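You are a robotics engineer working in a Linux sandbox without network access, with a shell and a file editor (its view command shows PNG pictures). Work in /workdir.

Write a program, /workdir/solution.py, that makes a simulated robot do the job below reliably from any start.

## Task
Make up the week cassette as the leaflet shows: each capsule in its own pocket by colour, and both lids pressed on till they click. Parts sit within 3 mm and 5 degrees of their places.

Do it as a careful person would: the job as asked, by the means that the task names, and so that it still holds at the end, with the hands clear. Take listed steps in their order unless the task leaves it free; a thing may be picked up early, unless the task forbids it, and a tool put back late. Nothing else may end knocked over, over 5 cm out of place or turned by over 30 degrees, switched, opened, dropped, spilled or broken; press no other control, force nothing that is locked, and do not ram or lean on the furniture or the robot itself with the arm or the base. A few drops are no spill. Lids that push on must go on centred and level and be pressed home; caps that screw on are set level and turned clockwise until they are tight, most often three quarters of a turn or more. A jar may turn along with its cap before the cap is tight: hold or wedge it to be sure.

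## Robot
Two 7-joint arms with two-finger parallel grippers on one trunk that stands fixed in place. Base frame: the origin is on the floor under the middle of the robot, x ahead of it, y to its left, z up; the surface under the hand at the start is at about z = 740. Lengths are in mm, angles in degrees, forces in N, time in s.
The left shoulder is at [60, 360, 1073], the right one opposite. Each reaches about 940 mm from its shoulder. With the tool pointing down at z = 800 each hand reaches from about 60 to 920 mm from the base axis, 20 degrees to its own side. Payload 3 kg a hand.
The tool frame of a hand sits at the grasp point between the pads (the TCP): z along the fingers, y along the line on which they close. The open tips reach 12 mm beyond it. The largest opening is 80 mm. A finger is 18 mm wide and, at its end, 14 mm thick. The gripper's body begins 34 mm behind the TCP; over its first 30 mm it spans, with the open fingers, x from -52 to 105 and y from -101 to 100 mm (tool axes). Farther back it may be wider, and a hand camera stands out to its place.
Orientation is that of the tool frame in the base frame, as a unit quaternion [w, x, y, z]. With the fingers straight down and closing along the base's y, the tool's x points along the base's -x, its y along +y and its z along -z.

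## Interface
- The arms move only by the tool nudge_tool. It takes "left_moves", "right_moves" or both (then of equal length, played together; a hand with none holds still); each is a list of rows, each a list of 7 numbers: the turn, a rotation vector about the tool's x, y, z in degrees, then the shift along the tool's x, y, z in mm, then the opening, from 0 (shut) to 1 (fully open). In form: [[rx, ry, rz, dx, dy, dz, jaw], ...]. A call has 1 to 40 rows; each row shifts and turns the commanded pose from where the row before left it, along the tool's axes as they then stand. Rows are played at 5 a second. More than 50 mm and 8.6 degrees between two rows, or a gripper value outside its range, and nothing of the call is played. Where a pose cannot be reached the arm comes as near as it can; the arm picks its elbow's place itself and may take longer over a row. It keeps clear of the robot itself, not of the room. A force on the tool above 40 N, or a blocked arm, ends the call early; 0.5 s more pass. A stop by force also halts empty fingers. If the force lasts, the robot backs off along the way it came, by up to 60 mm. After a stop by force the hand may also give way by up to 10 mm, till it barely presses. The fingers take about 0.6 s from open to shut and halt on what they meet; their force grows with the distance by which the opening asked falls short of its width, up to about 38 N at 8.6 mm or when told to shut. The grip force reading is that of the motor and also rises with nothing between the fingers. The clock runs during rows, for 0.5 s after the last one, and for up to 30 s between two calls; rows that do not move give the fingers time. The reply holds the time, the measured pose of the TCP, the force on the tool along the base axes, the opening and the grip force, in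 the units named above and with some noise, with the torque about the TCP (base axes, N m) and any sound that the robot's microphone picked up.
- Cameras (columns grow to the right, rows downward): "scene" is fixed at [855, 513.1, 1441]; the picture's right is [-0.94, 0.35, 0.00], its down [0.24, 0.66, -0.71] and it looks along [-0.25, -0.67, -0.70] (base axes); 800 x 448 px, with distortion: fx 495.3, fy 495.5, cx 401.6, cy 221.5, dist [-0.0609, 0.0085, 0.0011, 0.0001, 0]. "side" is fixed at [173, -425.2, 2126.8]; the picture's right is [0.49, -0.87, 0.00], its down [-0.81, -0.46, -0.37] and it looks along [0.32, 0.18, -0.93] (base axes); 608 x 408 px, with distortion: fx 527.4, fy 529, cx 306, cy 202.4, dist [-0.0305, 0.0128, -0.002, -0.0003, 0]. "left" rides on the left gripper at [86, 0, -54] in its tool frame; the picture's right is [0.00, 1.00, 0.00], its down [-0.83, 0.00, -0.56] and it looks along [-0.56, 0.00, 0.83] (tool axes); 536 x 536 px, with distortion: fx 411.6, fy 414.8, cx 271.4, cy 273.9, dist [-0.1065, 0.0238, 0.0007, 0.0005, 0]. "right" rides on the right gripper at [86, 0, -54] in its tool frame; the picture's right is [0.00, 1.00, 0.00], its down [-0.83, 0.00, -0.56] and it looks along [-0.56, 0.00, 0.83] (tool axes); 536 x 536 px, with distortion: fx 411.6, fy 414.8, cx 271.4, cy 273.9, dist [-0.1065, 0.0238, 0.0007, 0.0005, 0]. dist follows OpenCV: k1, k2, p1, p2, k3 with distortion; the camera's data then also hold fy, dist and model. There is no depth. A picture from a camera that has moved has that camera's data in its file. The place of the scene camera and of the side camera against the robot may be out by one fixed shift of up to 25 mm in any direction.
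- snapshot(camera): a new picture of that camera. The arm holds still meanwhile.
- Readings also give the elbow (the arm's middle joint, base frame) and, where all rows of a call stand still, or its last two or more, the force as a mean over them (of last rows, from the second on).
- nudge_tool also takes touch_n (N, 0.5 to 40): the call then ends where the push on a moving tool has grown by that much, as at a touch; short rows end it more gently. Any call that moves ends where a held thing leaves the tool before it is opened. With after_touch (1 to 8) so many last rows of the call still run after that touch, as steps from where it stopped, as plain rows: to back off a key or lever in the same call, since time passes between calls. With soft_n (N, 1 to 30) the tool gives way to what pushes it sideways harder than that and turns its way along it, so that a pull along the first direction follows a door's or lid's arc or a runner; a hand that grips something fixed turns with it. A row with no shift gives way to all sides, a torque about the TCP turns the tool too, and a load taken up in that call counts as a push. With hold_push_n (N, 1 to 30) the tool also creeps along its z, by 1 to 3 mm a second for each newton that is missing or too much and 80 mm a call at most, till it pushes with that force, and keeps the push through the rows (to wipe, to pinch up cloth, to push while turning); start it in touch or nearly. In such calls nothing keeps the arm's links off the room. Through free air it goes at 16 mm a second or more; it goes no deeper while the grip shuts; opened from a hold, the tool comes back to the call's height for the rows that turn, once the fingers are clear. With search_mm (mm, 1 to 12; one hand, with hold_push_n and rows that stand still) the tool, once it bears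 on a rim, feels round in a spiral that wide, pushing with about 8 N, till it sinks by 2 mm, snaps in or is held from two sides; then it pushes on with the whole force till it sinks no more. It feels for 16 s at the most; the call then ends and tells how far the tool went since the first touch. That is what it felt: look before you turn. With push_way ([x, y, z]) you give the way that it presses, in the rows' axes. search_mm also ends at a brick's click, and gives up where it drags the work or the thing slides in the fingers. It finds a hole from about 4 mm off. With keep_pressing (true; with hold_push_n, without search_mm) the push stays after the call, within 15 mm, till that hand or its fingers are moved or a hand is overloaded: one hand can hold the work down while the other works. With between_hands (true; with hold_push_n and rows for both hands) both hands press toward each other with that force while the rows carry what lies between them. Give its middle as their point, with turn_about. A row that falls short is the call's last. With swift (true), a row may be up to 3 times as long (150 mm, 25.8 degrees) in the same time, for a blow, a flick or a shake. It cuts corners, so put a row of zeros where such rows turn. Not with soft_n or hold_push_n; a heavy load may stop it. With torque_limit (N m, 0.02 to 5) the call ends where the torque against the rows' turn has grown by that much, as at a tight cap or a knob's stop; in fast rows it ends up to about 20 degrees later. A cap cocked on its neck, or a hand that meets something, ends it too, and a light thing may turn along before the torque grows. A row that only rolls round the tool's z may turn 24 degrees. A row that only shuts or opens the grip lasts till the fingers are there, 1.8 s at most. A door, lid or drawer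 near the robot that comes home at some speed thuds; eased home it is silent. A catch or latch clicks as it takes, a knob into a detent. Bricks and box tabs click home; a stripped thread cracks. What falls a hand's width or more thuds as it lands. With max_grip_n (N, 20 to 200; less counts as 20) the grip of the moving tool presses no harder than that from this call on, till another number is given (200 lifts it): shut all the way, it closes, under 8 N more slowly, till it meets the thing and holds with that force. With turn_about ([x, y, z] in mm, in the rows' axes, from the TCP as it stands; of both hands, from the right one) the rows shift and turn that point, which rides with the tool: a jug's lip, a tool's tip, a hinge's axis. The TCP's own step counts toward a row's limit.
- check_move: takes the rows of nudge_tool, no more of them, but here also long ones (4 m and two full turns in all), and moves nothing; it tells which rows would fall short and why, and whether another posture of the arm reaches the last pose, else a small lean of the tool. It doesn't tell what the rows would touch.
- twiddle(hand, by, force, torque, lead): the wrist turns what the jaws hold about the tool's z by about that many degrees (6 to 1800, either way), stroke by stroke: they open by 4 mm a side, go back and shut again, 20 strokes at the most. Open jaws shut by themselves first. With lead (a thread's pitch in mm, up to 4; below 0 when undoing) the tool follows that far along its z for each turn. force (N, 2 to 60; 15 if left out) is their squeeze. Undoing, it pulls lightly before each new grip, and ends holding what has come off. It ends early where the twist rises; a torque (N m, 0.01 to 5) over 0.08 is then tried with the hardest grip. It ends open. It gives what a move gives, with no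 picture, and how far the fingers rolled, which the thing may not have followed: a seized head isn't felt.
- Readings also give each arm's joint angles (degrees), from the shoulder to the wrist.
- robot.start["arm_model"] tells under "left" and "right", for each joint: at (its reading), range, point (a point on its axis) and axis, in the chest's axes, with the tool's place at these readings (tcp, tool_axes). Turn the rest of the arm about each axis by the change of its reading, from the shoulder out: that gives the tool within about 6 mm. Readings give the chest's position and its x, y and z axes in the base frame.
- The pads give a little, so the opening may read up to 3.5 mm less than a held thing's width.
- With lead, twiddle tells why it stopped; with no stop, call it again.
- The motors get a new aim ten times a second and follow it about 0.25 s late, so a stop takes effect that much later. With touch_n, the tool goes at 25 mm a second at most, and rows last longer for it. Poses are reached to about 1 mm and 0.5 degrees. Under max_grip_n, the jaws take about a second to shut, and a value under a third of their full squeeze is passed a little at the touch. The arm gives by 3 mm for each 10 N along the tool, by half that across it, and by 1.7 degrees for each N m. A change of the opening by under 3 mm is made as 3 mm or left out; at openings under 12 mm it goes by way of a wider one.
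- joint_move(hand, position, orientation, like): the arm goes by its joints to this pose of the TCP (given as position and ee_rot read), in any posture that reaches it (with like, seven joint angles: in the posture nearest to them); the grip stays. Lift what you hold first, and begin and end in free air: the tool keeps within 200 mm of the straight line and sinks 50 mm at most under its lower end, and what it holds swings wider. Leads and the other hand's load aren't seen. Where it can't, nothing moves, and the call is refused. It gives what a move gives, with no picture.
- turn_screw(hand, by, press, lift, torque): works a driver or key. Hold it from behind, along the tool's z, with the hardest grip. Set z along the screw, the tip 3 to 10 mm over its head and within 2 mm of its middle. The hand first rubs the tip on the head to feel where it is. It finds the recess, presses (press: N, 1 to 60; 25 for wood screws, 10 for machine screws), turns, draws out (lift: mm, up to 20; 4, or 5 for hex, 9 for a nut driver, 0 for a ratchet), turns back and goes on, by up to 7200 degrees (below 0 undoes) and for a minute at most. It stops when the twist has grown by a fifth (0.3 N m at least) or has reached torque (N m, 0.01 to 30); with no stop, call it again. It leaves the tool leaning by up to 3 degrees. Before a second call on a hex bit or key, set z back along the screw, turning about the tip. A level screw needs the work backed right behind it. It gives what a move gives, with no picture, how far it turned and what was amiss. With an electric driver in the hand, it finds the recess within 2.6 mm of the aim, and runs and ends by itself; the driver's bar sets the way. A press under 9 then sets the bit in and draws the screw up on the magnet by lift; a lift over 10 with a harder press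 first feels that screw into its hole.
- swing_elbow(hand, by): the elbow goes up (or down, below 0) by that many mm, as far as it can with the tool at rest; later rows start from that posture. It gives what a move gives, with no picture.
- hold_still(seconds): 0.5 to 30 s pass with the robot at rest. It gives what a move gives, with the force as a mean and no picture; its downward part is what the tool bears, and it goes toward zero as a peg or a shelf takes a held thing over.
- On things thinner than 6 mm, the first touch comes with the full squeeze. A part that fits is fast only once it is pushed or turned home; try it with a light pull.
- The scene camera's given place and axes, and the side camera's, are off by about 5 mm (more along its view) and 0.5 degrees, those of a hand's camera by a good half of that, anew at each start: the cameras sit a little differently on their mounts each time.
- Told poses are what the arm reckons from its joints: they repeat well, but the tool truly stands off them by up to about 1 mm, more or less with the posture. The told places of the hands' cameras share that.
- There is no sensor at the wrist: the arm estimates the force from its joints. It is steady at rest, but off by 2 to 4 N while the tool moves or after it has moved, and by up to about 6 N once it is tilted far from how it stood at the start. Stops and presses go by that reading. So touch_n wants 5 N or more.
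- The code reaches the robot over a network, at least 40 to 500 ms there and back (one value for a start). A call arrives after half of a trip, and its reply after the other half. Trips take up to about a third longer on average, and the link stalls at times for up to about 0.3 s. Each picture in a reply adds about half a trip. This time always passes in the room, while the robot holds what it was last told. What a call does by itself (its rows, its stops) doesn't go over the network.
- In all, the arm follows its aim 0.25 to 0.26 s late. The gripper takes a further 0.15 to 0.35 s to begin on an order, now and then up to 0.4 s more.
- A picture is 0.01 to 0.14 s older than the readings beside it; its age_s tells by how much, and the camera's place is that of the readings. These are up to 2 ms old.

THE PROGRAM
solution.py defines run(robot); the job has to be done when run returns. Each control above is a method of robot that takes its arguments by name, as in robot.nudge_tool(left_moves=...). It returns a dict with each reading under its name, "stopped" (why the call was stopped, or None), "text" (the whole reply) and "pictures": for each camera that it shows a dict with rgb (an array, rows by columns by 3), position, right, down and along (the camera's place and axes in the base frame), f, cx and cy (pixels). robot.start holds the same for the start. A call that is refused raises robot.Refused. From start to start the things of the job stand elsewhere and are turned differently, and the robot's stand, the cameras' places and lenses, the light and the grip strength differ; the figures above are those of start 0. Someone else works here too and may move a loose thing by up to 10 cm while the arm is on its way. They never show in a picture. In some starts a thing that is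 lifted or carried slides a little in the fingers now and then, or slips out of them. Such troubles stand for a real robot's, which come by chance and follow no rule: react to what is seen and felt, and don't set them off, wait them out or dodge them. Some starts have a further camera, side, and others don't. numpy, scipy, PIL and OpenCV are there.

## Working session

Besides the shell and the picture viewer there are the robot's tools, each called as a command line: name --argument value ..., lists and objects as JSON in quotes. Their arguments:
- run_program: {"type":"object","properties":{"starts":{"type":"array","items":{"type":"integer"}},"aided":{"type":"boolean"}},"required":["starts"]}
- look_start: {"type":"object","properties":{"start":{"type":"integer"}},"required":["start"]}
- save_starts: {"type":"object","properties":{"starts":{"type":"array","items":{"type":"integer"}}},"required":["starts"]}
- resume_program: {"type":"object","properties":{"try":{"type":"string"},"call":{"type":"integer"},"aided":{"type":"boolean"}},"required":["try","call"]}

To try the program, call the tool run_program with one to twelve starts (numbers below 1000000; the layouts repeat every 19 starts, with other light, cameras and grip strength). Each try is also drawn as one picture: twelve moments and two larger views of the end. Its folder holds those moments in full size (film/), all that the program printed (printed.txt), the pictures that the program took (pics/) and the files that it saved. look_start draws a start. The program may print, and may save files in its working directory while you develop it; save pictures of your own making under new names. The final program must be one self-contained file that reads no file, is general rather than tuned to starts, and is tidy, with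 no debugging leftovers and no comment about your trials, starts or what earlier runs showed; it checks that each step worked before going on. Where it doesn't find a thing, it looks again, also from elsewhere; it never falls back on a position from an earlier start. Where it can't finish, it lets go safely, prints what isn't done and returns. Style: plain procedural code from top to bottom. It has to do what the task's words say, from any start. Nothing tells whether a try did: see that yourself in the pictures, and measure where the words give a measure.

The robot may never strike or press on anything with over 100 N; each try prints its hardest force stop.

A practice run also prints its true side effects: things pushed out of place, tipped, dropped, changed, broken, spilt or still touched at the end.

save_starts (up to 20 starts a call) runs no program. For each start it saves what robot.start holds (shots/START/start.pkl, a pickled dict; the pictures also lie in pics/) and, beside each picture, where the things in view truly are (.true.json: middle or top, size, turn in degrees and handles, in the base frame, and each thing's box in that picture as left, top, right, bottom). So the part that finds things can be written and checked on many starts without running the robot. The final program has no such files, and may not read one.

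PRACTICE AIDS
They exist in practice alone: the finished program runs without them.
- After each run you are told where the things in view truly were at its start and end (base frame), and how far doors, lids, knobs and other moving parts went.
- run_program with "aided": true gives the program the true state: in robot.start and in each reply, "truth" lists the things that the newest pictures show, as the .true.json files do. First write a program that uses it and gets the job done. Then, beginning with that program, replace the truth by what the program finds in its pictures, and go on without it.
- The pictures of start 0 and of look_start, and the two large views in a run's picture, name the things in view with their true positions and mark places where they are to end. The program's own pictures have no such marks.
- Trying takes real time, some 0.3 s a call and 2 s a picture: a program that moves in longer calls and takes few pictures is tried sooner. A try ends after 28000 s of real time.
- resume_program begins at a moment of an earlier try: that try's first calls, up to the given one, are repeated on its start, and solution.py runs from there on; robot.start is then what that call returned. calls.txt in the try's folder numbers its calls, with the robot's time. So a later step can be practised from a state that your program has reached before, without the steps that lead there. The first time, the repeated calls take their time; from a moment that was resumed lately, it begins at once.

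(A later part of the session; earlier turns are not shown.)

run_program --starts '[19,21,22,23,25,26,27,28]' --aided true

```text
start 19: the program ran to its end; ended at 457 s after 319 calls; force stops 0; side effects: none; picture: runs/015_start19/film.png
truly, at the start (base frame, mm): week cassette middle [664.0, -187.0, 747.0], turned -128.0 degrees; morning strip middle [565.0, -492.0, 753.0], turned -83.0 degrees; moringa capsule middle [553.0, 101.0, 749.0], turned 134.0 degrees; beetroot capsule middle [709.0, 103.0, 749.0], turned 7.0 degrees; moringa capsule middle [426.0, -61.0, 745.0], turned 52.0 degrees; beetroot capsule middle [709.0, 37.0, 749.0], turned 118.0 degrees; moringa capsule middle [516.0, -32.0, 745.0], turned -88.0 degrees; calcium capsule middle [769.0, 102.0, 749.0], turned -7.0 degrees; calcium capsule middle [762.0, 9.0, 749.0], turned 123.0 degrees; evening strip middle [633.0, -484.0, 753.0], turned -83.0 degrees; black seed capsule middle [628.0, 186.0, 749.0], turned 77.0 degrees; calcium capsule middle [746.0, 199.0, 749.0], turned 0.0 degrees; black seed capsule middle [649.0, 103.0, 749.0], turned -7.0 degrees; beetroot capsule middle [710.0, 153.0, 749.0], turned -7.0 degrees; black seed capsule middle [652.0, 35.0, 749.0], turned 5.0 degrees; moringa capsule middle [584.0, 173.0, 749.0], turned 109.0 degrees
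truly, at the end (base frame, mm): week cassette middle [660.0, -187.0, 747.0], turned -126.0 degrees; morning strip middle [687.0, -201.0, 755.0], turned -126.0 degrees; moringa capsule middle [553.0, 101.0, 749.0], turned 134.0 degrees; beetroot capsule middle [709.0, 103.0, 749.0], turned 7.0 degrees; moringa capsule middle [426.0, -61.0, 745.0], turned 52.0 degrees; beetroot capsule middle [709.0, 37.0, 749.0], turned 118.0 degrees; moringa capsule middle [516.0, -32.0, 745.0], turned -88.0 degrees; calcium capsule middle [769.0, 102.0, 749.0], turned -7.0 degrees; calcium capsule middle [762.0, 9.0, 749.0], turned 123.0 degrees; evening strip middle [639.0, -166.0, 755.0], turned -126.0 degrees; black seed capsule middle [628.0, 186.0, 749.0], turned 77.0 degrees; calcium capsule middle [746.0, 199.0, 749.0], turned 0.0 degrees; black seed capsule middle [649.0, 103.0, 749.0], turned -7.0 degrees; beetroot capsule middle [710.0, 153.0, 749.0], turned -7.0 degrees; black seed capsule middle [652.0, 35.0, 749.0], turned 5.0 degrees; moringa capsule middle [584.0, 173.0, 749.0], turned 109.0 degrees
Not done: the evening strip and all steps after it

start 21: the program ran to its end; ended at 222 s after 116 calls; force stops 0; side effects: none; picture: runs/015_start21/film.png
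truly, at the start (base frame, mm): week cassette middle [681.0, -155.0, 747.0], turned -66.0 degrees; morning strip middle [429.0, -335.0, 749.0], turned 106.0 degrees; moringa capsule middle [476.0, 53.0, 745.0], turned 43.0 degrees; beetroot capsule middle [687.0, 172.0, 749.0], turned 12.0 degrees; moringa capsule middle [586.0, 115.0, 749.0], turned -21.0 degrees; beetroot capsule middle [705.0, 109.0, 749.0], turned 104.0 degrees; moringa capsule middle [606.0, 46.0, 749.0], turned -77.0 degrees; calcium capsule middle [747.0, 177.0, 749.0], turned -2.0 degrees; calcium capsule middle [768.0, 109.0, 749.0], turned -179.0 degrees; evening strip middle [631.0, -421.0, 753.0], turned -90.0 degrees; black seed capsule middle [623.0, 216.0, 749.0], turned -2.0 degrees; calcium capsule middle [718.0, 262.0, 749.0], turned 94.0 degrees; black seed capsule middle [639.0, 166.0, 749.0], turned -105.0 degrees; beetroot capsule middle [683.0, 222.0, 749.0], turned -2.0 degrees; black seed capsule middle [632.0, 117.0, 749.0], turned -2.0 degrees; moringa capsule middle [556.0, 177.0, 749.0], turned -173.0 degrees
truly, at the end (base frame, mm): week cassette middle [681.0, -156.0, 747.0], turned -66.0 degrees; morning strip middle [708.0, -140.0, 755.0], turned -66.0 degrees; moringa capsule middle [476.0, 53.0, 745.0], turned 43.0 degrees; beetroot capsule middle [687.0, 172.0, 749.0], turned 12.0 degrees; moringa capsule middle [586.0, 115.0, 749.0], turned -21.0 degrees; beetroot capsule middle [705.0, 109.0, 749.0], turned 104.0 degrees; moringa capsule middle [606.0, 46.0, 749.0], turned -77.0 degrees; calcium capsule middle [747.0, 177.0, 749.0], turned -2.0 degrees; calcium capsule middle [768.0, 109.0, 749.0], turned -179.0 degrees; evening strip middle [609.0,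 -421.0, 763.0], turned -87.0 degrees; black seed capsule middle [623.0, 216.0, 749.0], turned -2.0 degrees; calcium capsule middle [718.0, 262.0, 749.0], turned 94.0 degrees; black seed capsule middle [639.0, 166.0, 749.0], turned -105.0 degrees; beetroot capsule middle [683.0, 222.0, 749.0], turned -2.0 degrees; black seed capsule middle [632.0, 117.0, 749.0], turned -2.0 degrees; moringa capsule middle [556.0, 177.0, 749.0], turned -173.0 degrees
Not done: the evening strip and all steps after it

start 22: the program ran to its end; ended at 945 s after 526 calls; force stops 0; side effects: none; picture: runs/015_start22/film.png
truly, at the start (base frame, mm): week cassette middle [643.0, -177.0, 747.0], turned -100.0 degrees; morning strip middle [441.0, -377.0, 749.0], turned 88.0 degrees; moringa capsule middle [580.0, 119.0, 749.0], turned 0.0 degrees; beetroot capsule middle [700.0, 120.0, 749.0], turned 7.0 degrees; moringa capsule middle [486.0, 113.0, 745.0], turned -13.0 degrees; beetroot capsule middle [724.0, 69.0, 749.0], turned -59.0 degrees; moringa capsule middle [500.0, 13.0, 745.0], turned 49.0 degrees; calcium capsule middle [760.0, 120.0, 749.0], turned -7.0 degrees; calcium capsule middle [760.0, 70.0, 749.0], turned 7.0 degrees; evening strip middle [637.0, -501.0, 753.0], turned -92.0 degrees; black seed capsule middle [639.0, 169.0, 749.0], turned -7.0 degrees; calcium capsule middle [744.0, 176.0, 749.0], turned 156.0 degrees; black seed capsule middle [640.0, 119.0, 749.0], turned -7.0 degrees; beetroot capsule middle [683.0, 152.0, 749.0], turned -159.0 degrees; black seed capsule middle [655.0, 86.0, 749.0], turned 133.0 degrees; moringa capsule middle [602.0, 199.0, 749.0], turned -97.0 degrees
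truly, at the end (base frame, mm): week cassette middle [643.0, -180.0, 747.0], turned -100.0 degrees; morning strip middle [673.0, -181.0, 755.0], turned -99.0 degrees; moringa capsule middle [668.0, -206.0, 758.0], turned -9.0 degrees; beetroot capsule middle [671.0, -185.0, 758.0], turned -9.0 degrees; moringa capsule middle [674.0, -164.0, 758.0], turned 174.0 degrees; beetroot capsule middle [678.0, -142.0, 758.0], turned 171.0 degrees; moringa capsule middle [682.0, -119.0, 758.0], turned -9.0 degrees; calcium capsule middle [621.0, -131.0, 758.0], turned -9.0 degrees; calcium capsule middle [666.0, -229.0, 758.0], turned -9.0 degrees; evening strip middle [615.0, -171.0, 755.0], turned -100.0 degrees; black seed capsule middle [610.0, -197.0, 758.0], turned -7.0 degrees; calcium capsule middle [662.0, -251.0, 758.0], turned -7.0 degrees; black seed capsule middle [602.0, -240.0, 758.0], turned 171.0 degrees; beetroot capsule middle [613.0, -175.0, 758.0], turned 165.0 degrees; black seed capsule middle [617.0, -153.0, 758.0], turned 176.0 degrees; moringa capsule middle [606.0, -219.0, 758.0], turned -7.0 degrees
The cassette is made up and both lids have clicked.

start 23: the program ran to its end; ended at 655 s after 438 calls; force stops 0; side effects: none; picture: runs/015_start23/film.png
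truly, at the start (base frame, mm): week cassette middle [656.0, -113.0, 747.0], turned 163.0 degrees; morning strip middle [561.0, -366.0, 753.0], turned -92.0 degrees; moringa capsule middle [456.0, 232.0, 745.0], turned 48.0 degrees; beetroot capsule middle [707.0, 206.0, 749.0], turned 7.0 degrees; moringa capsule middle [500.0, 144.0, 745.0], turned 148.0 degrees; beetroot capsule middle [706.0, 156.0, 749.0], turned 7.0 degrees; moringa capsule middle [498.0, 67.0, 745.0], turned -4.0 degrees; calcium capsule middle [785.0, 202.0, 749.0], turned 31.0 degrees; calcium capsule middle [773.0, 118.0, 749.0], turned -45.0 degrees; evening strip middle [629.0, -368.0, 753.0], turned -92.0 degrees; black seed capsule middle [647.0, 290.0, 749.0], turned 56.0 degrees; calcium capsule middle [739.0, 292.0, 749.0], turned -86.0 degrees; black seed capsule middle [669.0, 194.0, 749.0], turned 133.0 degrees; beetroot capsule middle [707.0, 256.0, 749.0], turned -7.0 degrees; black seed capsule middle [646.0, 156.0, 749.0], turned -7.0 degrees; moringa capsule middle [497.0, 284.0, 745.0], turned 59.0 degrees
truly, at the end (base frame, mm): week cassette middle [656.0, -112.0, 747.0], turned 163.0 degrees; morning strip middle [651.0, -143.0, 755.0], turned 163.0 degrees; moringa capsule middle [711.0, -161.0, 758.0], turned 73.0 degrees; beetroot capsule middle [648.0, -142.0, 758.0], turned -108.0 degrees; moringa capsule middle [669.0, -149.0, 758.0], turned 73.0 degrees; beetroot capsule middle [665.0, -84.0, 758.0], turned -109.0 degrees; moringa capsule middle [622.0, -71.0, 758.0], turned -107.0 degrees; calcium capsule middle [708.0, -97.0, 758.0], turned -108.0 degrees; calcium capsule middle [583.0, -123.0, 758.0], turned -108.0 degrees; evening strip middle [669.0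, -86.0, 755.0], turned 163.0 degrees; black seed capsule middle [603.0, -64.0, 758.0], turned 73.0 degrees; calcium capsule middle [604.0, -130.0, 758.0], turned -108.0 degrees; black seed capsule middle [729.0, -103.0, 758.0], turned 73.0 degrees; beetroot capsule middle [690.0, -157.0, 758.0], turned -107.0 degrees; black seed capsule middle [644.0, -78.0, 758.0], turned -107.0 degrees; moringa capsule middle [625.0, -135.0, 758.0], turned 73.0 degrees
The cassette is made up and both lids have clicked.

start 25: the program ran to its end; ended at 932 s after 653 calls; force stops 0; side effects: none; picture: runs/015_start25/film.png
truly, at the start (base frame, mm): week cassette middle [665.0, -183.0, 747.0], turned -152.0 degrees; morning strip middle [463.0, -428.0, 749.0], turned -100.0 degrees; moringa capsule middle [547.0, 136.0, 745.0], turned 38.0 degrees; beetroot capsule middle [752.0, 111.0, 749.0], turned -24.0 degrees; moringa capsule middle [503.0, -53.0, 745.0], turned -101.0 degrees; beetroot capsule middle [727.0, 28.0, 749.0], turned 102.0 degrees; moringa capsule middle [545.0, -54.0, 745.0], turned -40.0 degrees; calcium capsule middle [795.0, 108.0, 749.0], turned 137.0 degrees; calcium capsule middle [805.0, 50.0, 749.0], turned 7.0 degrees; evening strip middle [674.0, -458.0, 753.0], turned -103.0 degrees; black seed capsule middle [685.0, 150.0, 749.0], turned -7.0 degrees; calcium capsule middle [786.0, 172.0, 749.0], turned -125.0 degrees; black seed capsule middle [685.0, 100.0, 749.0], turned -7.0 degrees; beetroot capsule middle [745.0, 150.0, 749.0], turned -7.0 degrees; black seed capsule middle [685.0, 50.0, 749.0], turned -7.0 degrees; moringa capsule middle [606.0, 146.0, 749.0], turned -168.0 degrees
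truly, at the end (base frame, mm): week cassette middle [666.0, -183.0, 747.0], turned -153.0 degrees; morning strip middle [682.0, -208.0, 755.0], turned -153.0 degrees; moringa capsule middle [699.0, -201.0, 758.0], turned 117.0 degrees; beetroot capsule middle [678.0, -209.0, 758.0], turned -63.0 degrees; moringa capsule middle [736.0, -178.0, 758.0], turned -63.0 degrees; beetroot capsule middle [718.0, -189.0, 758.0], turned 112.0 degrees; moringa capsule middle [659.0, -219.0, 758.0], turned -63.0 degrees; calcium capsule middle [620.0, -239.0, 758.0], turned 112.0 degrees; calcium capsule middle [691.0, -136.0, 758.0], turned -63.0 degrees; evening strip middle [655.0, -154.0, 755.0], turned -153.0 degrees; black seed capsule middle [631.0, -166.0, 758.0], turned -62.0 degrees; calcium capsule middle [639.0, -229.0, 758.0], turned -62.0 degrees; black seed capsule middle [593.0, -187.0, 758.0], turned 118.0 degrees; beetroot capsule middle [652.0, -155.0, 758.0], turned -63.0 degrees; black seed capsule middle [672.0, -146.0, 758.0], turned 116.0 degrees; moringa capsule middle [613.0, -177.0, 758.0], turned 119.0 degrees
The cassette is made up and both lids have clicked.

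start 26: the program ran to its end; ended at 939 s after 512 calls; force stops 0; side effects: none; picture: runs/015_start26/film.png
truly, at the start (base frame, mm): week cassette middle [676.0, -114.0, 747.0], turned 159.0 degrees; morning strip middle [450.0, -265.0, 749.0], turned 119.0 degrees; moringa capsule middle [603.0, 214.0, 749.0], turned 102.0 degrees; beetroot capsule middle [698.0, 224.0, 749.0], turned 11.0 degrees; moringa capsule middle [556.0, 179.0, 749.0], turned 114.0 degrees; beetroot capsule middle [715.0, 187.0, 749.0], turned 45.0 degrees; moringa capsule middle [606.0, 74.0, 749.0], turned 88.0 degrees; calcium capsule middle [757.0, 228.0, 749.0], turned -3.0 degrees; calcium capsule middle [785.0, 194.0, 749.0], turned -155.0 degrees; evening strip middle [649.0, -376.0, 753.0], turned -90.0 degrees; black seed capsule middle [643.0, 253.0, 749.0], turned 154.0 degrees; calcium capsule middle [754.0, 278.0, 749.0], turned 4.0 degrees; black seed capsule middle [638.0, 220.0, 749.0], turned -3.0 degrees; beetroot capsule middle [690.0, 311.0, 749.0], turned -166.0 degrees; black seed capsule middle [658.0, 152.0, 749.0], turned -41.0 degrees; moringa capsule middle [452.0, 305.0, 745.0], turned 158.0 degrees
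truly, at the end (base frame, mm): week cassette middle [677.0, -115.0, 747.0], turned 159.0 degrees; morning strip middle [670.0, -145.0, 755.0], turned 159.0 degrees; moringa capsule middle [647.0, -135.0, 758.0], turned 71.0 degrees; beetroot capsule middle [708.0, -161.0, 758.0], turned -111.0 degrees; moringa capsule middle [647.0, -69.0, 758.0], turned 70.0 degrees; beetroot capsule middle [665.0, -144.0, 758.0], turned 68.0 degrees; moringa capsule middle [727.0, -168.0, 758.0], turned 68.0 degrees; calcium capsule middle [626.0, -126.0, 758.0], turned -114.0 degrees; calcium capsule middle [729.0, -102.0, 758.0], turned 71.0 degrees; evening strip middle [692.0, -88.0, 755.0], turned 159.0 degrees; black seed capsule middle [626.0, -61.0, 758.0], turned 69.0 degrees; calcium capsule middle [604.0, -119.0, 758.0], turned -111.0 degrees; black seed capsule middle [669.0, -77.0, 758.0], turned -110.0 degrees; beetroot capsule middle [688.0, -88.0, 758.0], turned 69.0 degrees; black seed capsule middle [709.0, -95.0, 758.0], turned -111.0 degrees; moringa capsule middle [687.0, -152.0, 758.0], turned 69.0 degrees
The cassette is made up and both lids have clicked.

start 27: the program ran to its end; ended at 755 s after 478 calls; force stops 0; side effects: none; picture: runs/015_start27/film.png
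truly, at the start (base frame, mm): week cassette middle [600.0, -214.0, 747.0], turned 176.0 degrees; morning strip middle [550.0, -454.0, 753.0], turned -98.0 degrees; moringa capsule middle [559.0, 145.0, 749.0], turned 125.0 degrees; beetroot capsule middle [695.0, 150.0, 749.0], turned 7.0 degrees; moringa capsule middle [465.0, 19.0, 745.0], turned -69.0 degrees; beetroot capsule middle [695.0, 100.0, 749.0], turned 7.0 degrees; moringa capsule middle [508.0, -10.0, 745.0], turned 85.0 degrees; calcium capsule middle [721.0, 125.0, 749.0], turned 178.0 degrees; calcium capsule middle [755.0, 100.0, 749.0], turned 7.0 degrees; evening strip middle [618.0, -464.0, 753.0], turned -98.0 degrees; black seed capsule middle [625.0, 243.0, 749.0], turned 147.0 degrees; calcium capsule middle [779.0, 244.0, 750.0], turned -73.0 degrees; black seed capsule middle [623.0, 175.0, 749.0], turned -130.0 degrees; beetroot capsule middle [695.0, 200.0, 749.0], turned -7.0 degrees; black seed capsule middle [635.0, 100.0, 749.0], turned -7.0 degrees; moringa capsule middle [552.0, 244.0, 750.0], turned 73.0 degrees
truly, at the end (base frame, mm): week cassette middle [601.0, -214.0, 747.0], turned 176.0 degrees; morning strip middle [603.0, -245.0, 755.0], turned 176.0 degrees; moringa capsule middle [622.0, -248.0, 758.0], turned 87.0 degrees; beetroot capsule middle [603.0, -183.0, 758.0], turned -94.0 degrees; moringa capsule middle [665.0, -249.0, 758.0], turned -93.0 degrees; beetroot capsule middle [642.0, -248.0, 758.0], turned 87.0 degrees; moringa capsule middle [577.0, -242.0, 758.0], turned 86.0 degrees; calcium capsule middle [554.0, -241.0, 758.0], turned 87.0 degrees; calcium capsule middle [533.0, -241.0, 758.0], turned -94.0 degrees; evening strip middle [607.0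, -185.0, 755.0], turned 176.0 degrees; black seed capsule middle [537.0, -179.0, 758.0], turned 86.0 degrees; calcium capsule middle [647.0, -189.0, 758.0], turned -93.0 degrees; black seed capsule middle [581.0, -183.0, 758.0], turned -91.0 degrees; beetroot capsule middle [600.0, -245.0, 758.0], turned -96.0 degrees; black seed capsule middle [624.0, -185.0, 758.0], turned -93.0 degrees; moringa capsule middle [559.0, -180.0, 758.0], turned 88.0 degrees
Not done: evening pocket 3, evening pocket 7, the lids

start 28: the program ran to its end; ended at 1189 s after 807 calls; force stops 0; side effects: none; picture: runs/015_start28/film.png
truly, at the start (base frame, mm): week cassette middle [616.0, -265.0, 747.0], turned -92.0 degrees; morning strip middle [594.0, -558.0, 753.0], turned -92.0 degrees; moringa capsule middle [484.0, 97.0, 745.0], turned -78.0 degrees; beetroot capsule middle [695.0, 100.0, 749.0], turned 7.0 degrees; moringa capsule middle [558.0, 34.0, 749.0], turned 146.0 degrees; beetroot capsule middle [701.0, 63.0, 749.0], turned 164.0 degrees; moringa capsule middle [567.0, -44.0, 749.0], turned 172.0 degrees; calcium capsule middle [776.0, 122.0, 749.0], turned -160.0 degrees; calcium capsule middle [757.0, 28.0, 749.0], turned 121.0 degrees; evening strip middle [650.0, -569.0, 753.0], turned -89.0 degrees; black seed capsule middle [627.0, 217.0, 745.0], turned -2.0 degrees; calcium capsule middle [753.0, 193.0, 749.0], turned 37.0 degrees; black seed capsule middle [670.0, 156.0, 749.0], turned 143.0 degrees; beetroot capsule middle [699.0, 199.0, 749.0], turned 166.0 degrees; black seed capsule middle [612.0, 41.0, 749.0], turned -168.0 degrees; moringa capsule middle [437.0, 127.0, 745.0], turned 151.0 degrees
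truly, at the end (base frame, mm): week cassette middle [616.0, -267.0, 747.0], turned -92.0 degrees; morning strip middle [647.0, -265.0, 755.0], turned -92.0 degrees; moringa capsule middle [648.0, -203.0, 758.0], turned 176.0 degrees; beetroot capsule middle [646.0, -269.0, 758.0], turned -3.0 degrees; moringa capsule middle [646.0, -291.0, 758.0], turned -1.0 degrees; beetroot capsule middle [649.0, -224.0, 758.0], turned -4.0 degrees; moringa capsule middle [586.0, -310.0, 758.0], turned 177.0 degrees; calcium capsule middle [645.0, -334.0, 758.0], turned -3.0 degrees; calcium capsule middle [644.0, -313.0, 758.0], turned 177.0 degrees; evening strip middle [587.0, -262.0, 755.0], turned -92.0 degrees; black seed capsule middle [627.0, 217.0, 745.0], turned -2.0 degrees; calcium capsule middle [590.0, -223.0, 758.0], turned 178.0 degrees; black seed capsule middle [587.0, -288.0, 758.0], turned -2.0 degrees; beetroot capsule middle [588.0, -265.0, 758.0], turned -3.0 degrees; black seed capsule middle [590.0, -199.0, 758.0], turned 179.0 degrees; moringa capsule middle [647.0, -246.0, 758.0], turned -2.0 degrees
Not done: evening pocket 7, the lids
```

```bash
cd /workdir; sed -n '/=== strip morning/,$p' runs/015_start19/log.txt | cut -c1-190 | head -70; echo; sed -n '/=== strip evening/,$p' runs/015_start21/log.txt | cut -c1-220 | head -50
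```

```text
=== strip morning 39.4
   #12 part (565.5 -494.8 762.6 y96.8 l0.1,-0.0) 1.0 1.0 T[565 -492 753 y-83 t0]
   #13 part (565.3 -494.6 762.2 y96.9 l0.1,0.3) 0.99 1.0 T[565 -492 753 y-83 t0]
tab [0.9  0.26 0.21]
grasp (0.1 0.0 0.5 y-0.1 l0.1,-0.2)
   #14 held (0.7 0.2 -5.5 y179.9 l-0.4,-0.4) 0.95
   #15 held (-0.9 -0.1 -4.3 y-179.8 l-0.5,0.3) 0.9
cassette (664.4 -185.8 754.1 y-127.6 l0.0,0.0) 0.93 0.32 T[664 -187 747 y-128 t0]
stopped right in row 10 (right hand): touch (688.7 -204.1 773.0 y52.3 l0.6,0.0)
lowered (-0.5 -0.4 4.6 y0.1 l-0.1,-0.1) [1.1, -0.9, 1.5] None
stopped right in row 6 (right hand): touch (687.4 -204.8 769.1 y52.3 l0.3,0.3)
lowered (-1.9 0.2 0.7 y0.1 l-0.2,0.3) [2.1, -1.4, 1.3] None
   #16 cassette (662.7 -187.3 754.4 y-127.7 l-0.1,-0.3) 0.97 0.95 T[663 -187 747 y-128 t0]
sits (0.0 0.3 0.6 y0.1 l8.1,0.1) 0.89
   #17 part (686.4 -204.7 764.4 y52.5 l-3.6,-5.0) 0.92 1.0 T[689 -202 755 y-128 t0]
   #18 part (686.8 -204.3 764.0 y52.4 l-2.0,-3.4) 0.93 1.0 T[689 -202 755 y-128 t0]
tab [0.89 0.18 0.17]
settle 0.67 0.29
grasp (0.2 -0.1 0.2 y0.1 l0.3,-0.1)
   #19 held (0.5 0.1 -5.2 y179.9 l1.4,-0.2) 0.95
   #20 held (-0.1 -0.2 -4.7 y-180.0 l2.7,0.3) 0.89
cassette (663.1 -186.9 754.5 y-127.5 l-0.0,0.0) 1.0 0.32 T[663 -187 747 y-128 t0]
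lowered (0.7 0.1 -0.0 y0.1 l-0.3,0.1) [3.1, -1.0, 4.3] None
   #21 cassette (662.4 -187.0 754.7 y-127.5 l-0.3,-0.1) 0.95 0.95 T[663 -187 747 y-128 t0]
sits (-0.1 -0.7 0.6 y0.2 l2.1,-0.0) 0.89
   #22 part (687.2 -203.9 763.3 y52.6 l-0.2,-1.5) 0.95 1.0 T[689 -202 755 y-127 t0]
   #23 part (687.1 -204.2 763.8 y52.7 l0.1,-0.6) 0.97 1.0 T[689 -202 755 y-127 t0]
tab [0.9  0.17 0.16]
grasp (-0.0 -0.2 0.3 y0.1 l-0.1,0.2)
   #24 held (0.4 0.1 -5.0 y179.9 l0.3,-0.6) 0.94
   #25 held (-1.2 -0.2 -3.8 y-179.8 l0.6,0.3) 0.88
cassette (663.4 -186.0 754.4 y-127.3 l-0.2,0.0) 0.93 0.33 T[663 -187 747 y-128 t0]
settle 0.94 0.39
stopped right in row 10 (right hand): touch (687.9 -203.9 772.3 y52.8 l-0.1,-0.8)
lowered (-0.5 -0.6 4.1 y0.3 l-0.2,-0.1) [1.2, -2.4, 0.1] None
stopped right in row 6 (right hand): touch (687.0 -204.3 768.7 y52.8 l-0.4,-0.6)
lowered (-1.4 -0.1 0.6 y0.3 l-0.1,0.3) [1.1, -1.2, 2.4] None
   #26 cassette (662.0 -187.0 754.7 y-127.5 l0.0,-0.4) 0.95 0.95 T[663 -187 747 y-127 t0]
sits (0.1 0.6 0.4 y0.3 l8.1,0.2) 0.87
   #27 part (686.1 -204.7 764.4 y52.8 l-4.0,-6.0) 0.88 1.0 T[689 -203 755 y-127 t0]
   #28 part (686.5 -204.4 763.9 y52.8 l-1.7,-3.0) 0.95 1.0 T[689 -203 755 y-127 t0]
tab [0.9  0.17 0.16]
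grasp (0.6 -0.1 0.3 y0.1 l-0.2,0.2)
stopped right in row 4 (right hand): the held thing left the tool; the commanded pose is now the measured one (686.1 -204.4 804.0 y52.9 l-1.9,-3.1)
width 29.6
   #29 part (687.4 -204.6 763.1 y52.8 l-0.8,-2.3) 0.95 1.0 T[689 -202 755 y-127 t0]
   #30 part (687.1 -204.6 763.8 y52.9 l-0.3,-1.5) 0.98 1.0 T[689 -202 755 y-127 t0]
tab [0.91 0.17 0.17]
grasp (1.1 -0.4 0.9 y0.2 l-0.1,-0.2)
   #31 held (-0.1 0.1 -5.2 y179.7 l0.7,0.0) 0.94
   #32 held (-1.9 -0.4 -3.8 y-179.9 l1.2,1.0) 0.88
cassette (662.9 -186.6 754.4 y-127.2 l0.1,0.1) 0.99 0.32 T[663 -187 747 y-127 t0]
stopped right in row 10 (right hand): touch (688.1 -203.7 772.7 y52.8 l0.4,-1.8)
lowered (-0.2 -0.9 4.4 y0.1 l0.0,-0.4) [-0.3, -1.2, 0.0] None
stopped right in row 6 (right hand): touch (687.5 -204.1 768.9 y52.7 l-0.1,-1.6)
lowered (-0.9 -0.6 0.6 y0.0 l-0.1,0.1) [1.1, -0.3, 0.0] None
   #33 cassette (661.6 -187.8 754.3 y-127.4 l0.1,-0.4) 0.98 0.95 T[662 -188 747 y-127 t0]
sits (0.1 -0.9 0.5 y0.2 l2.7,-0.0) 0.89
   #34 part (685.7 -204.7 764.0 y52.7 l-0.5,-1.3) 0.97 1.0 T[688 -203 755 y-127 t0]
   #35 part (686.0 -204.5 763.5 y52.7 l0.1,-0.8) 0.96 1.0 T[688 -203 755 y-127 t0]
tab [0.91 0.18 0.17]
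settle 0.7 0.43
grasp (-0.4 -0.6 0.3 y0.1 l0.2,0.4)
   #36 held (0.9 0.1 -4.6 y179.8 l0.2,-0.6) 0.95
   #37 held (-0.2 -0.1 -3.8 y-179.9 l0.4,-0.0) 0.9
cassette (662.5 -187.3 754.6 y-127.2 l-0.0,-0.1) 1.0 0.33 T[662 -188 747 y-127 t0]
lowered (0.6 -0.4 0.1 y-0.0 l0.0,-0.2) [0.0, -1.0, 4.2] None
   #38 cassette (662.0 -187.7 754.3 y-127.1 l-0.3,-0.2) 0.96 0.95 T[662 -188 747 y-127 t0]
sits (-0.0 -0.4 0.5 y-0.3 l1.9,-0.0) 0.83
=== strip evening 245.3

=== strip evening 108.4
   #19 part (631.3 -424.2 762.1 y90.2 l0.1,-0.2) 0.99 1.0 T[631 -421 753 y-90 t0]
   #20 part (631.3 -424.2 762.2 y90.2 l0.1,0.0) 0.99 1.0 T[631 -421 753 y-90 t0]
tab [-0.39  0.05  0.06]
grasp (0.1 -0.6 -0.0 y-0.0 l-0.0,0.1)
stopped right in row 3 (right hand): the held thing left the tool; the commanded pose is now the measured one (630.9 -424.3 828.4 y90.2 l0.0,0.0)
   #21 part (612.9 -205.9 763.1 y114.0 l-0.4,-0.2) 0.18 1.0 T[708 -140 755 y-66 t0]
   #22    #23    #24 parts (682.0 -155.9 754.1 y-65.5 l0.1,-0.1) mat (659.0 143.8 748.2 y5.3 l-0.0,0.0) e(611.6 -209.3 762.2 y-65.3 l-0.4,-0.2) (772.5 -424.9 752.6 y90.3 l0.6,0.8) (701.0 -424.8 754.5 y89.9 l-0.3,0.4)
   #25 part (614.1 -208.2 762.3 y114.0 l-0.4,-0.2) 0.17 1.0 T[708 -140 755 y-66 t0]
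   #26    #27    #28 parts (681.4 -155.0 754.0 y-65.6 l0.2,-0.2) mat (659.0 143.8 748.2 y5.3 l-0.0,0.0) e(611.6 -209.3 762.2 y-65.3 l-0.4,-0.2) (706.3 -428.7 741.6 y90.3 l0.2,-0.1) (775.2 -423.8 747.2 y90.2 l0.1,-0.5)
   #29 part (612.7 -204.9 763.4 y113.9 l-0.5,-0.3) 0.19 1.0 T[708 -140 755 y-66 t0]
   #30    #31    #32 parts (681.5 -155.3 754.5 y-65.6 l0.1,-0.2) mat (659.0 143.8 748.2 y5.3 l-0.0,0.0) e(611.6 -209.3 762.2 y-65.3 l-0.4,-0.2) (853.6 -244.5 759.7 y89.2 l-0.0,0.9) (704.3 -426.2 749.8 y90.5 l0.4,0.1)
   #33 part (612.9 -205.7 763.2 y113.9 l-0.4,-0.2) 0.19 1.0 T[708 -140 755 y-66 t0]
   #34    #35    #36 parts (681.9 -155.8 754.1 y-65.5 l0.1,-0.1) mat (659.0 143.8 748.2 y5.3 l-0.0,0.0) e(611.6 -209.3 762.2 y-65.3 l-0.4,-0.2) (772.2 -424.7 752.6 y90.2 l0.6,0.4) (701.1 -424.7 754.2 y90.0 l-0.1,0.2)
   #37 part (613.7 -205.7 763.2 y114.5 l-0.4,-0.3) 0.21 1.0 T[708 -140 755 y-66 t0]
   #38    #39    #40 parts (681.3 -155.0 754.1 y-65.6 l0.2,-0.1) mat (659.0 143.8 748.2 y5.3 l-0.0,0.0) e(611.6 -209.3 762.2 y-65.3 l-0.4,-0.2) (705.8 -427.9 742.7 y90.2 l0.1,-0.1) (775.4 -423.6 746.8 y90.2 l0.1,-0.5)
```

```bash
cd /workdir && ls runs/015_start21 runs/015_start21/film | head -40; grep -n "" runs/015_start21/calls.txt | sed -n 68,84p | cut -c1-260
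```

```text
runs/015_start21:
calls.txt
film
film.png
log.txt
pics
printed.txt
solution.py
views.pkl

runs/015_start21/film:
00_0s.png
01_17s.png
02_27s.png
03_45s.png
04_70s.png
05_90s.png
06_102s.png
07_121s.png
08_138s.png
09_172s.png
10_196s.png
11_222s.png
68:68 118.3 s nudge_tool
69:69 120.9 s nudge_tool
70:70 122.9 s nudge_tool
71:71 124.5 s nudge_tool
72:72 126.0 s nudge_tool
73:73 128.4 s nudge_tool
74:74 130.4 s nudge_tool
75:75 131.8 s nudge_tool
76:76 132.2 s snapshot
77:77 138.0 s nudge_tool
78:78 138.3 s snapshot
79:79 140.6 s nudge_tool
80:80 140.9 s snapshot
81:81 143.1 s nudge_tool
82:82 143.4 s snapshot
83:83 152.0 s nudge_tool
84:84 152.3 s snapshot
```

View /workdir/runs/015_start21/film.png

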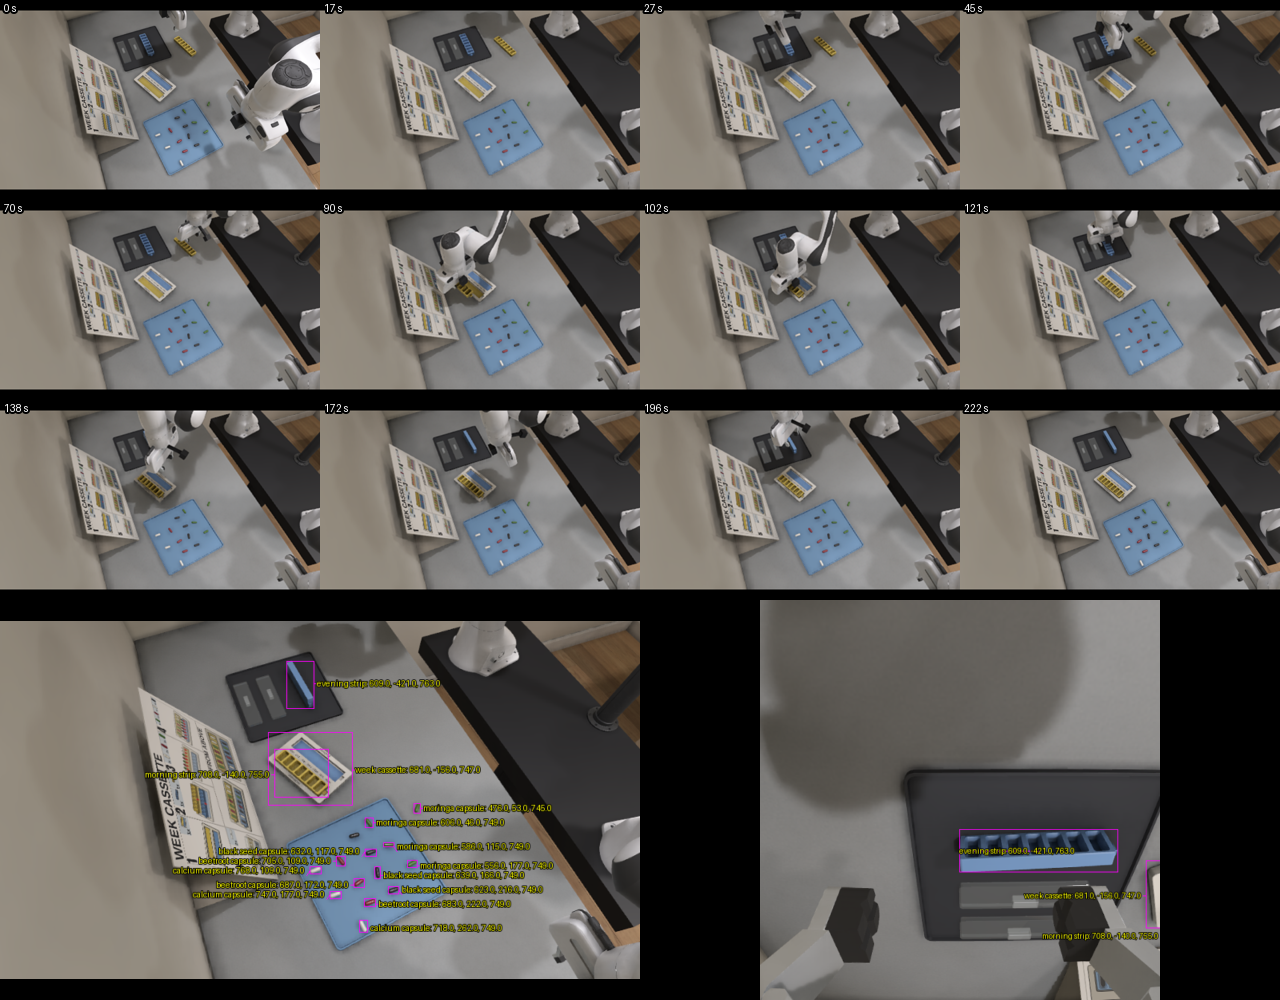

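```bash
cd /workdir && for s in 22 23 25 26 27 28; do echo "== $s"; grep -n "MISHAP\|left the tool\|not there\|STOPPED\|heard\|off goal\|final lid\|sits\|40 N" runs/015_start$s/log.txt | cut -c1-150 | awk '{k=$0; print}' | head -40; done
```

```text
== 22
22:sits (0.1 -0.4 0.6 y-0.0 l-0.4,0.1) 0.95
35:sits (-0.1 0.0 0.4 y0.3 l2.8,0.1) 0.9
47:sits (-0.0 0.3 0.3 y0.1 l1.6,0.0) 0.91
227:heard snap
244:heard snap
247:   #106 final lid morning (0.1 0.8 1.5 y0.0 l1.7,0.1) 0.96
248:   #107 final lid evening (-0.9 -1.6 5.4 y0.6 l0.0,1.4) 0.93
== 23
17:sits (0.0 0.1 0.6 y0.4 l-1.3,0.1) 0.88
32:sits (0.1 -0.2 -0.1 y-0.3 l0.8,-0.0) 0.91
202:heard snap
219:heard snap
222:   #96 final lid morning (-0.3 -0.3 -0.8 y-0.1 l-0.4,-0.3) 0.91
223:   #97 final lid evening (2.9 1.0 1.7 y-0.2 l-0.0,-0.2) 0.91
== 25
19:sits (-0.1 0.9 0.2 y-0.9 l3.7,-0.2) 0.83
34:sits (0.1 0.3 0.2 y-0.2 l1.8,0.4) 0.91
47:sits (0.0 0.6 0.3 y0.3 l0.3,0.2) 1.0
97:   #49 capsule not there (787.9 171.6 748.7 y55.4 l0.0,-0.0)
98:MISHAP
138:MISHAP
176:MISHAP
235:   #123 capsule not there (686.3 97.7 748.7 y2.8 l-0.0,-0.0)
236:MISHAP
299:heard snap
317:heard snap
320:   #155 final lid morning (-0.7 -1.9 1.5 y-0.2 l0.0,0.2) 0.81
321:   #156 final lid evening (-0.6 0.7 5.0 y1.8 l1.6,-2.2) 0.91
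== 26
19:sits (-0.0 0.4 0.5 y-0.2 l-1.6,0.3) 0.88
31:sits (0.0 -0.1 -0.0 y0.2 l1.0,0.1) 0.88
45:off goal right (589.7 130.5 827.3 y159.9 l0.0,0.0) (587.5 130.9 830.7 y160.3 l0.2,-0.0) [34.4, 47.9, 10.8, 83.6, -10.3, 49.3, -111.8]
76:  held (0.1 1.5 -14.5 y179.9 l-0.4,-0.2) STOPPED HIGH
77:MISHAP
141:off goal left (717.4 -134.5 804.2 y-111.0 l0.0,0.0) (721.1 -122.4 809.9 y-111.1 l-2.2,-3.3) [29.8, 80.4, 22.0, 28.8, -23.3, 68.9, -70.4]
229:heard snap
244:heard snap
247:   #111 final lid morning (-0.2 -0.1 -0.1 y-0.0 l-0.6,0.0) 0.88
248:   #112 final lid evening (-0.1 -1.1 0.1 y-0.1 l-0.3,-0.1) 0.94
== 27
18:sits (-0.0 0.8 0.5 y-0.2 l0.7,0.2) 0.9
29:sits (0.0 0.3 -0.0 y0.2 l0.7,0.2) 0.92
101:MISHAP
142:MISHAP
== 28
18:sits (0.1 -0.2 0.5 y-0.0 l-0.7,-0.2) 0.89
35:sits (-0.2 0.3 0.5 y0.2 l1.5,-0.2) 0.86
175:   #86 capsule not there (631.1 216.8 744.7 y-2.3 l0.0,0.0)
176:MISHAP
177:   #87    #88    #89 off goal right (680.0 15.0 965.0 y-25.0 l6.3,13.6) (679.3 -17.8 964.9 y-24.7 l6.4,13.8) [163.7, -78.0, -92.0, 68.9, -63.2, 95
198:off goal right (627.2 219.2 825.8 y88.2 l4.3,-4.2) (625.6 62.0 820.7 y60.2 l3.1,-3.1) [163.6, -98.7, -88.7, 87.5, -100.6, 86.9, 10.8]
199:   #100 off goal right (627.2 219.2 779.8 y88.2 l4.3,-4.2) (625.8 61.3 821.0 y60.1 l3.3,-3.1) [163.5, -98.6, -88.7, 87.6, -100.6, 86.8, 10.9]
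201:MISHAP
202:   #102    #103    #104 off goal right (680.0 -55.0 965.0 y25.0 l-6.3,13.6) (680.0 -69.4 965.5 y24.9 l-6.1,13.7) [163.7, -77.3, -90.8, 67.8, -70.7
223:off goal right (626.9 221.7 825.8 y87.6 l4.3,-4.2) (625.7 60.4 819.9 y59.2 l3.0,-2.7) [163.7, -96.0, -91.1, 87.1, -97.4, 84.9, 11.7]
224:   #115 off goal right (626.9 221.7 779.8 y87.6 l4.3,-4.2) (624.9 60.9 820.4 y59.1 l3.0,-2.7) [163.6, -98.6, -88.7, 87.3, -100.1, 87.2, 11.6]
226:MISHAP
227:   #117    #118    #119 off goal right (680.0 -20.0 965.0 y0.0 l0.0,15.0) (678.3 -47.6 966.0 y0.3 l-0.0,15.2) [164.0, -75.9, -93.7, 67.5, -63.7, 1
248:off goal right (626.4 221.6 825.8 y88.2 l4.3,-4.2) (623.7 62.0 822.2 y59.9 l3.3,-2.7) [163.5, -96.7, -90.3, 87.6, -98.2, 85.5, 11.4]
249:   #130 off goal right (626.4 221.6 779.8 y88.2 l4.3,-4.2) (623.8 62.7 822.2 y59.8 l3.3,-2.7) [163.6, -98.6, -88.6, 87.6, -100.2, 87.0, 11.2]
251:MISHAP
252:   #132    #133    #134 off goal right (680.0 15.0 965.0 y-25.0 l6.3,13.6) (679.2 -18.0 964.7 y-24.8 l6.4,13.7) [163.6, -78.8, -91.0, 69.0, -64.3,
273:off goal right (627.1 219.4 825.8 y88.0 l4.3,-4.2) (624.2 62.6 821.2 y60.2 l3.0,-3.2) [163.7, -98.5, -88.8, 87.6, -100.6, 87.0, 11.1]
274:   #145 off goal right (627.1 219.4 779.8 y88.0 l4.3,-4.2) (624.3 62.3 821.2 y60.1 l3.0,-3.2) [163.7, -98.5, -88.8, 87.6, -100.6, 87.0, 11.1]
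276:MISHAP
277:   #147    #148    #149 off goal right (680.0 -55.0 965.0 y25.0 l-6.3,13.6) (678.8 -68.8 964.5 y25.2 l-6.4,13.5) [163.7, -77.5, -90.6, 68.2, -71.2
298:off goal right (626.8 221.9 825.8 y87.7 l4.3,-4.2) (624.2 61.7 820.2 y59.6 l3.2,-2.9) [163.6, -98.7, -88.8, 87.6, -100.4, 87.0, 11.4]
299:   #160 off goal right (626.8 221.9 779.8 y87.7 l4.3,-4.2) (624.2 61.7 820.0 y59.5 l3.1,-3.0) [163.6, -98.7, -88.8, 87.6, -100.4, 86.9, 11.4]
301:MISHAP
302:   #162    #163    #164 off goal right (680.0 -20.0 965.0 y0.0 l0.0,15.0) (678.8 -50.0 963.9 y0.2 l-0.3,14.9) [163.6, -76.0, -93.6, 67.8, -64.0, 1
323:off goal right (626.6 222.0 825.8 y87.8 l4.3,-4.2) (624.0 62.7 821.0 y60.0 l3.2,-3.2) [163.5, -98.6, -88.8, 87.9, -100.7, 86.8, 11.3]
324:   #175 off goal right (626.6 222.0 779.8 y87.8 l4.3,-4.2) (623.8 62.9 821.0 y59.9 l3.3,-3.2) [163.5, -98.6, -88.8, 87.9, -100.7, 86.7, 11.5]
326:MISHAP
327:   #177    #178    #179 off goal right (680.0 15.0 965.0 y-25.0 l6.3,13.6) (680.2 -19.1 964.3 y-25.4 l6.4,13.5) [163.7, -77.4, -92.8, 68.9, -62.5,
348:off goal right (627.0 219.6 825.8 y88.4 l4.3,-4.2) (625.3 60.7 820.5 y60.1 l2.8,-3.0) [163.8, -93.3, -93.4, 87.3, -95.1, 82.8, 11.3]
349:   #190 off goal right (627.0 219.6 779.8 y88.4 l4.3,-4.2) (624.7 62.1 820.5 y60.6 l3.3,-3.1) [163.5, -98.5, -88.9, 87.7, -100.4, 86.7, 10.5]
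351:MISHAP
352:   #192    #193    #194 off goal right (680.0 -55.0 965.0 y25.0 l-6.3,13.6) (680.0 -70.3 966.1 y24.9 l-6.1,13.9) [163.7, -75.4, -93.3, 67.9, -68.0
```

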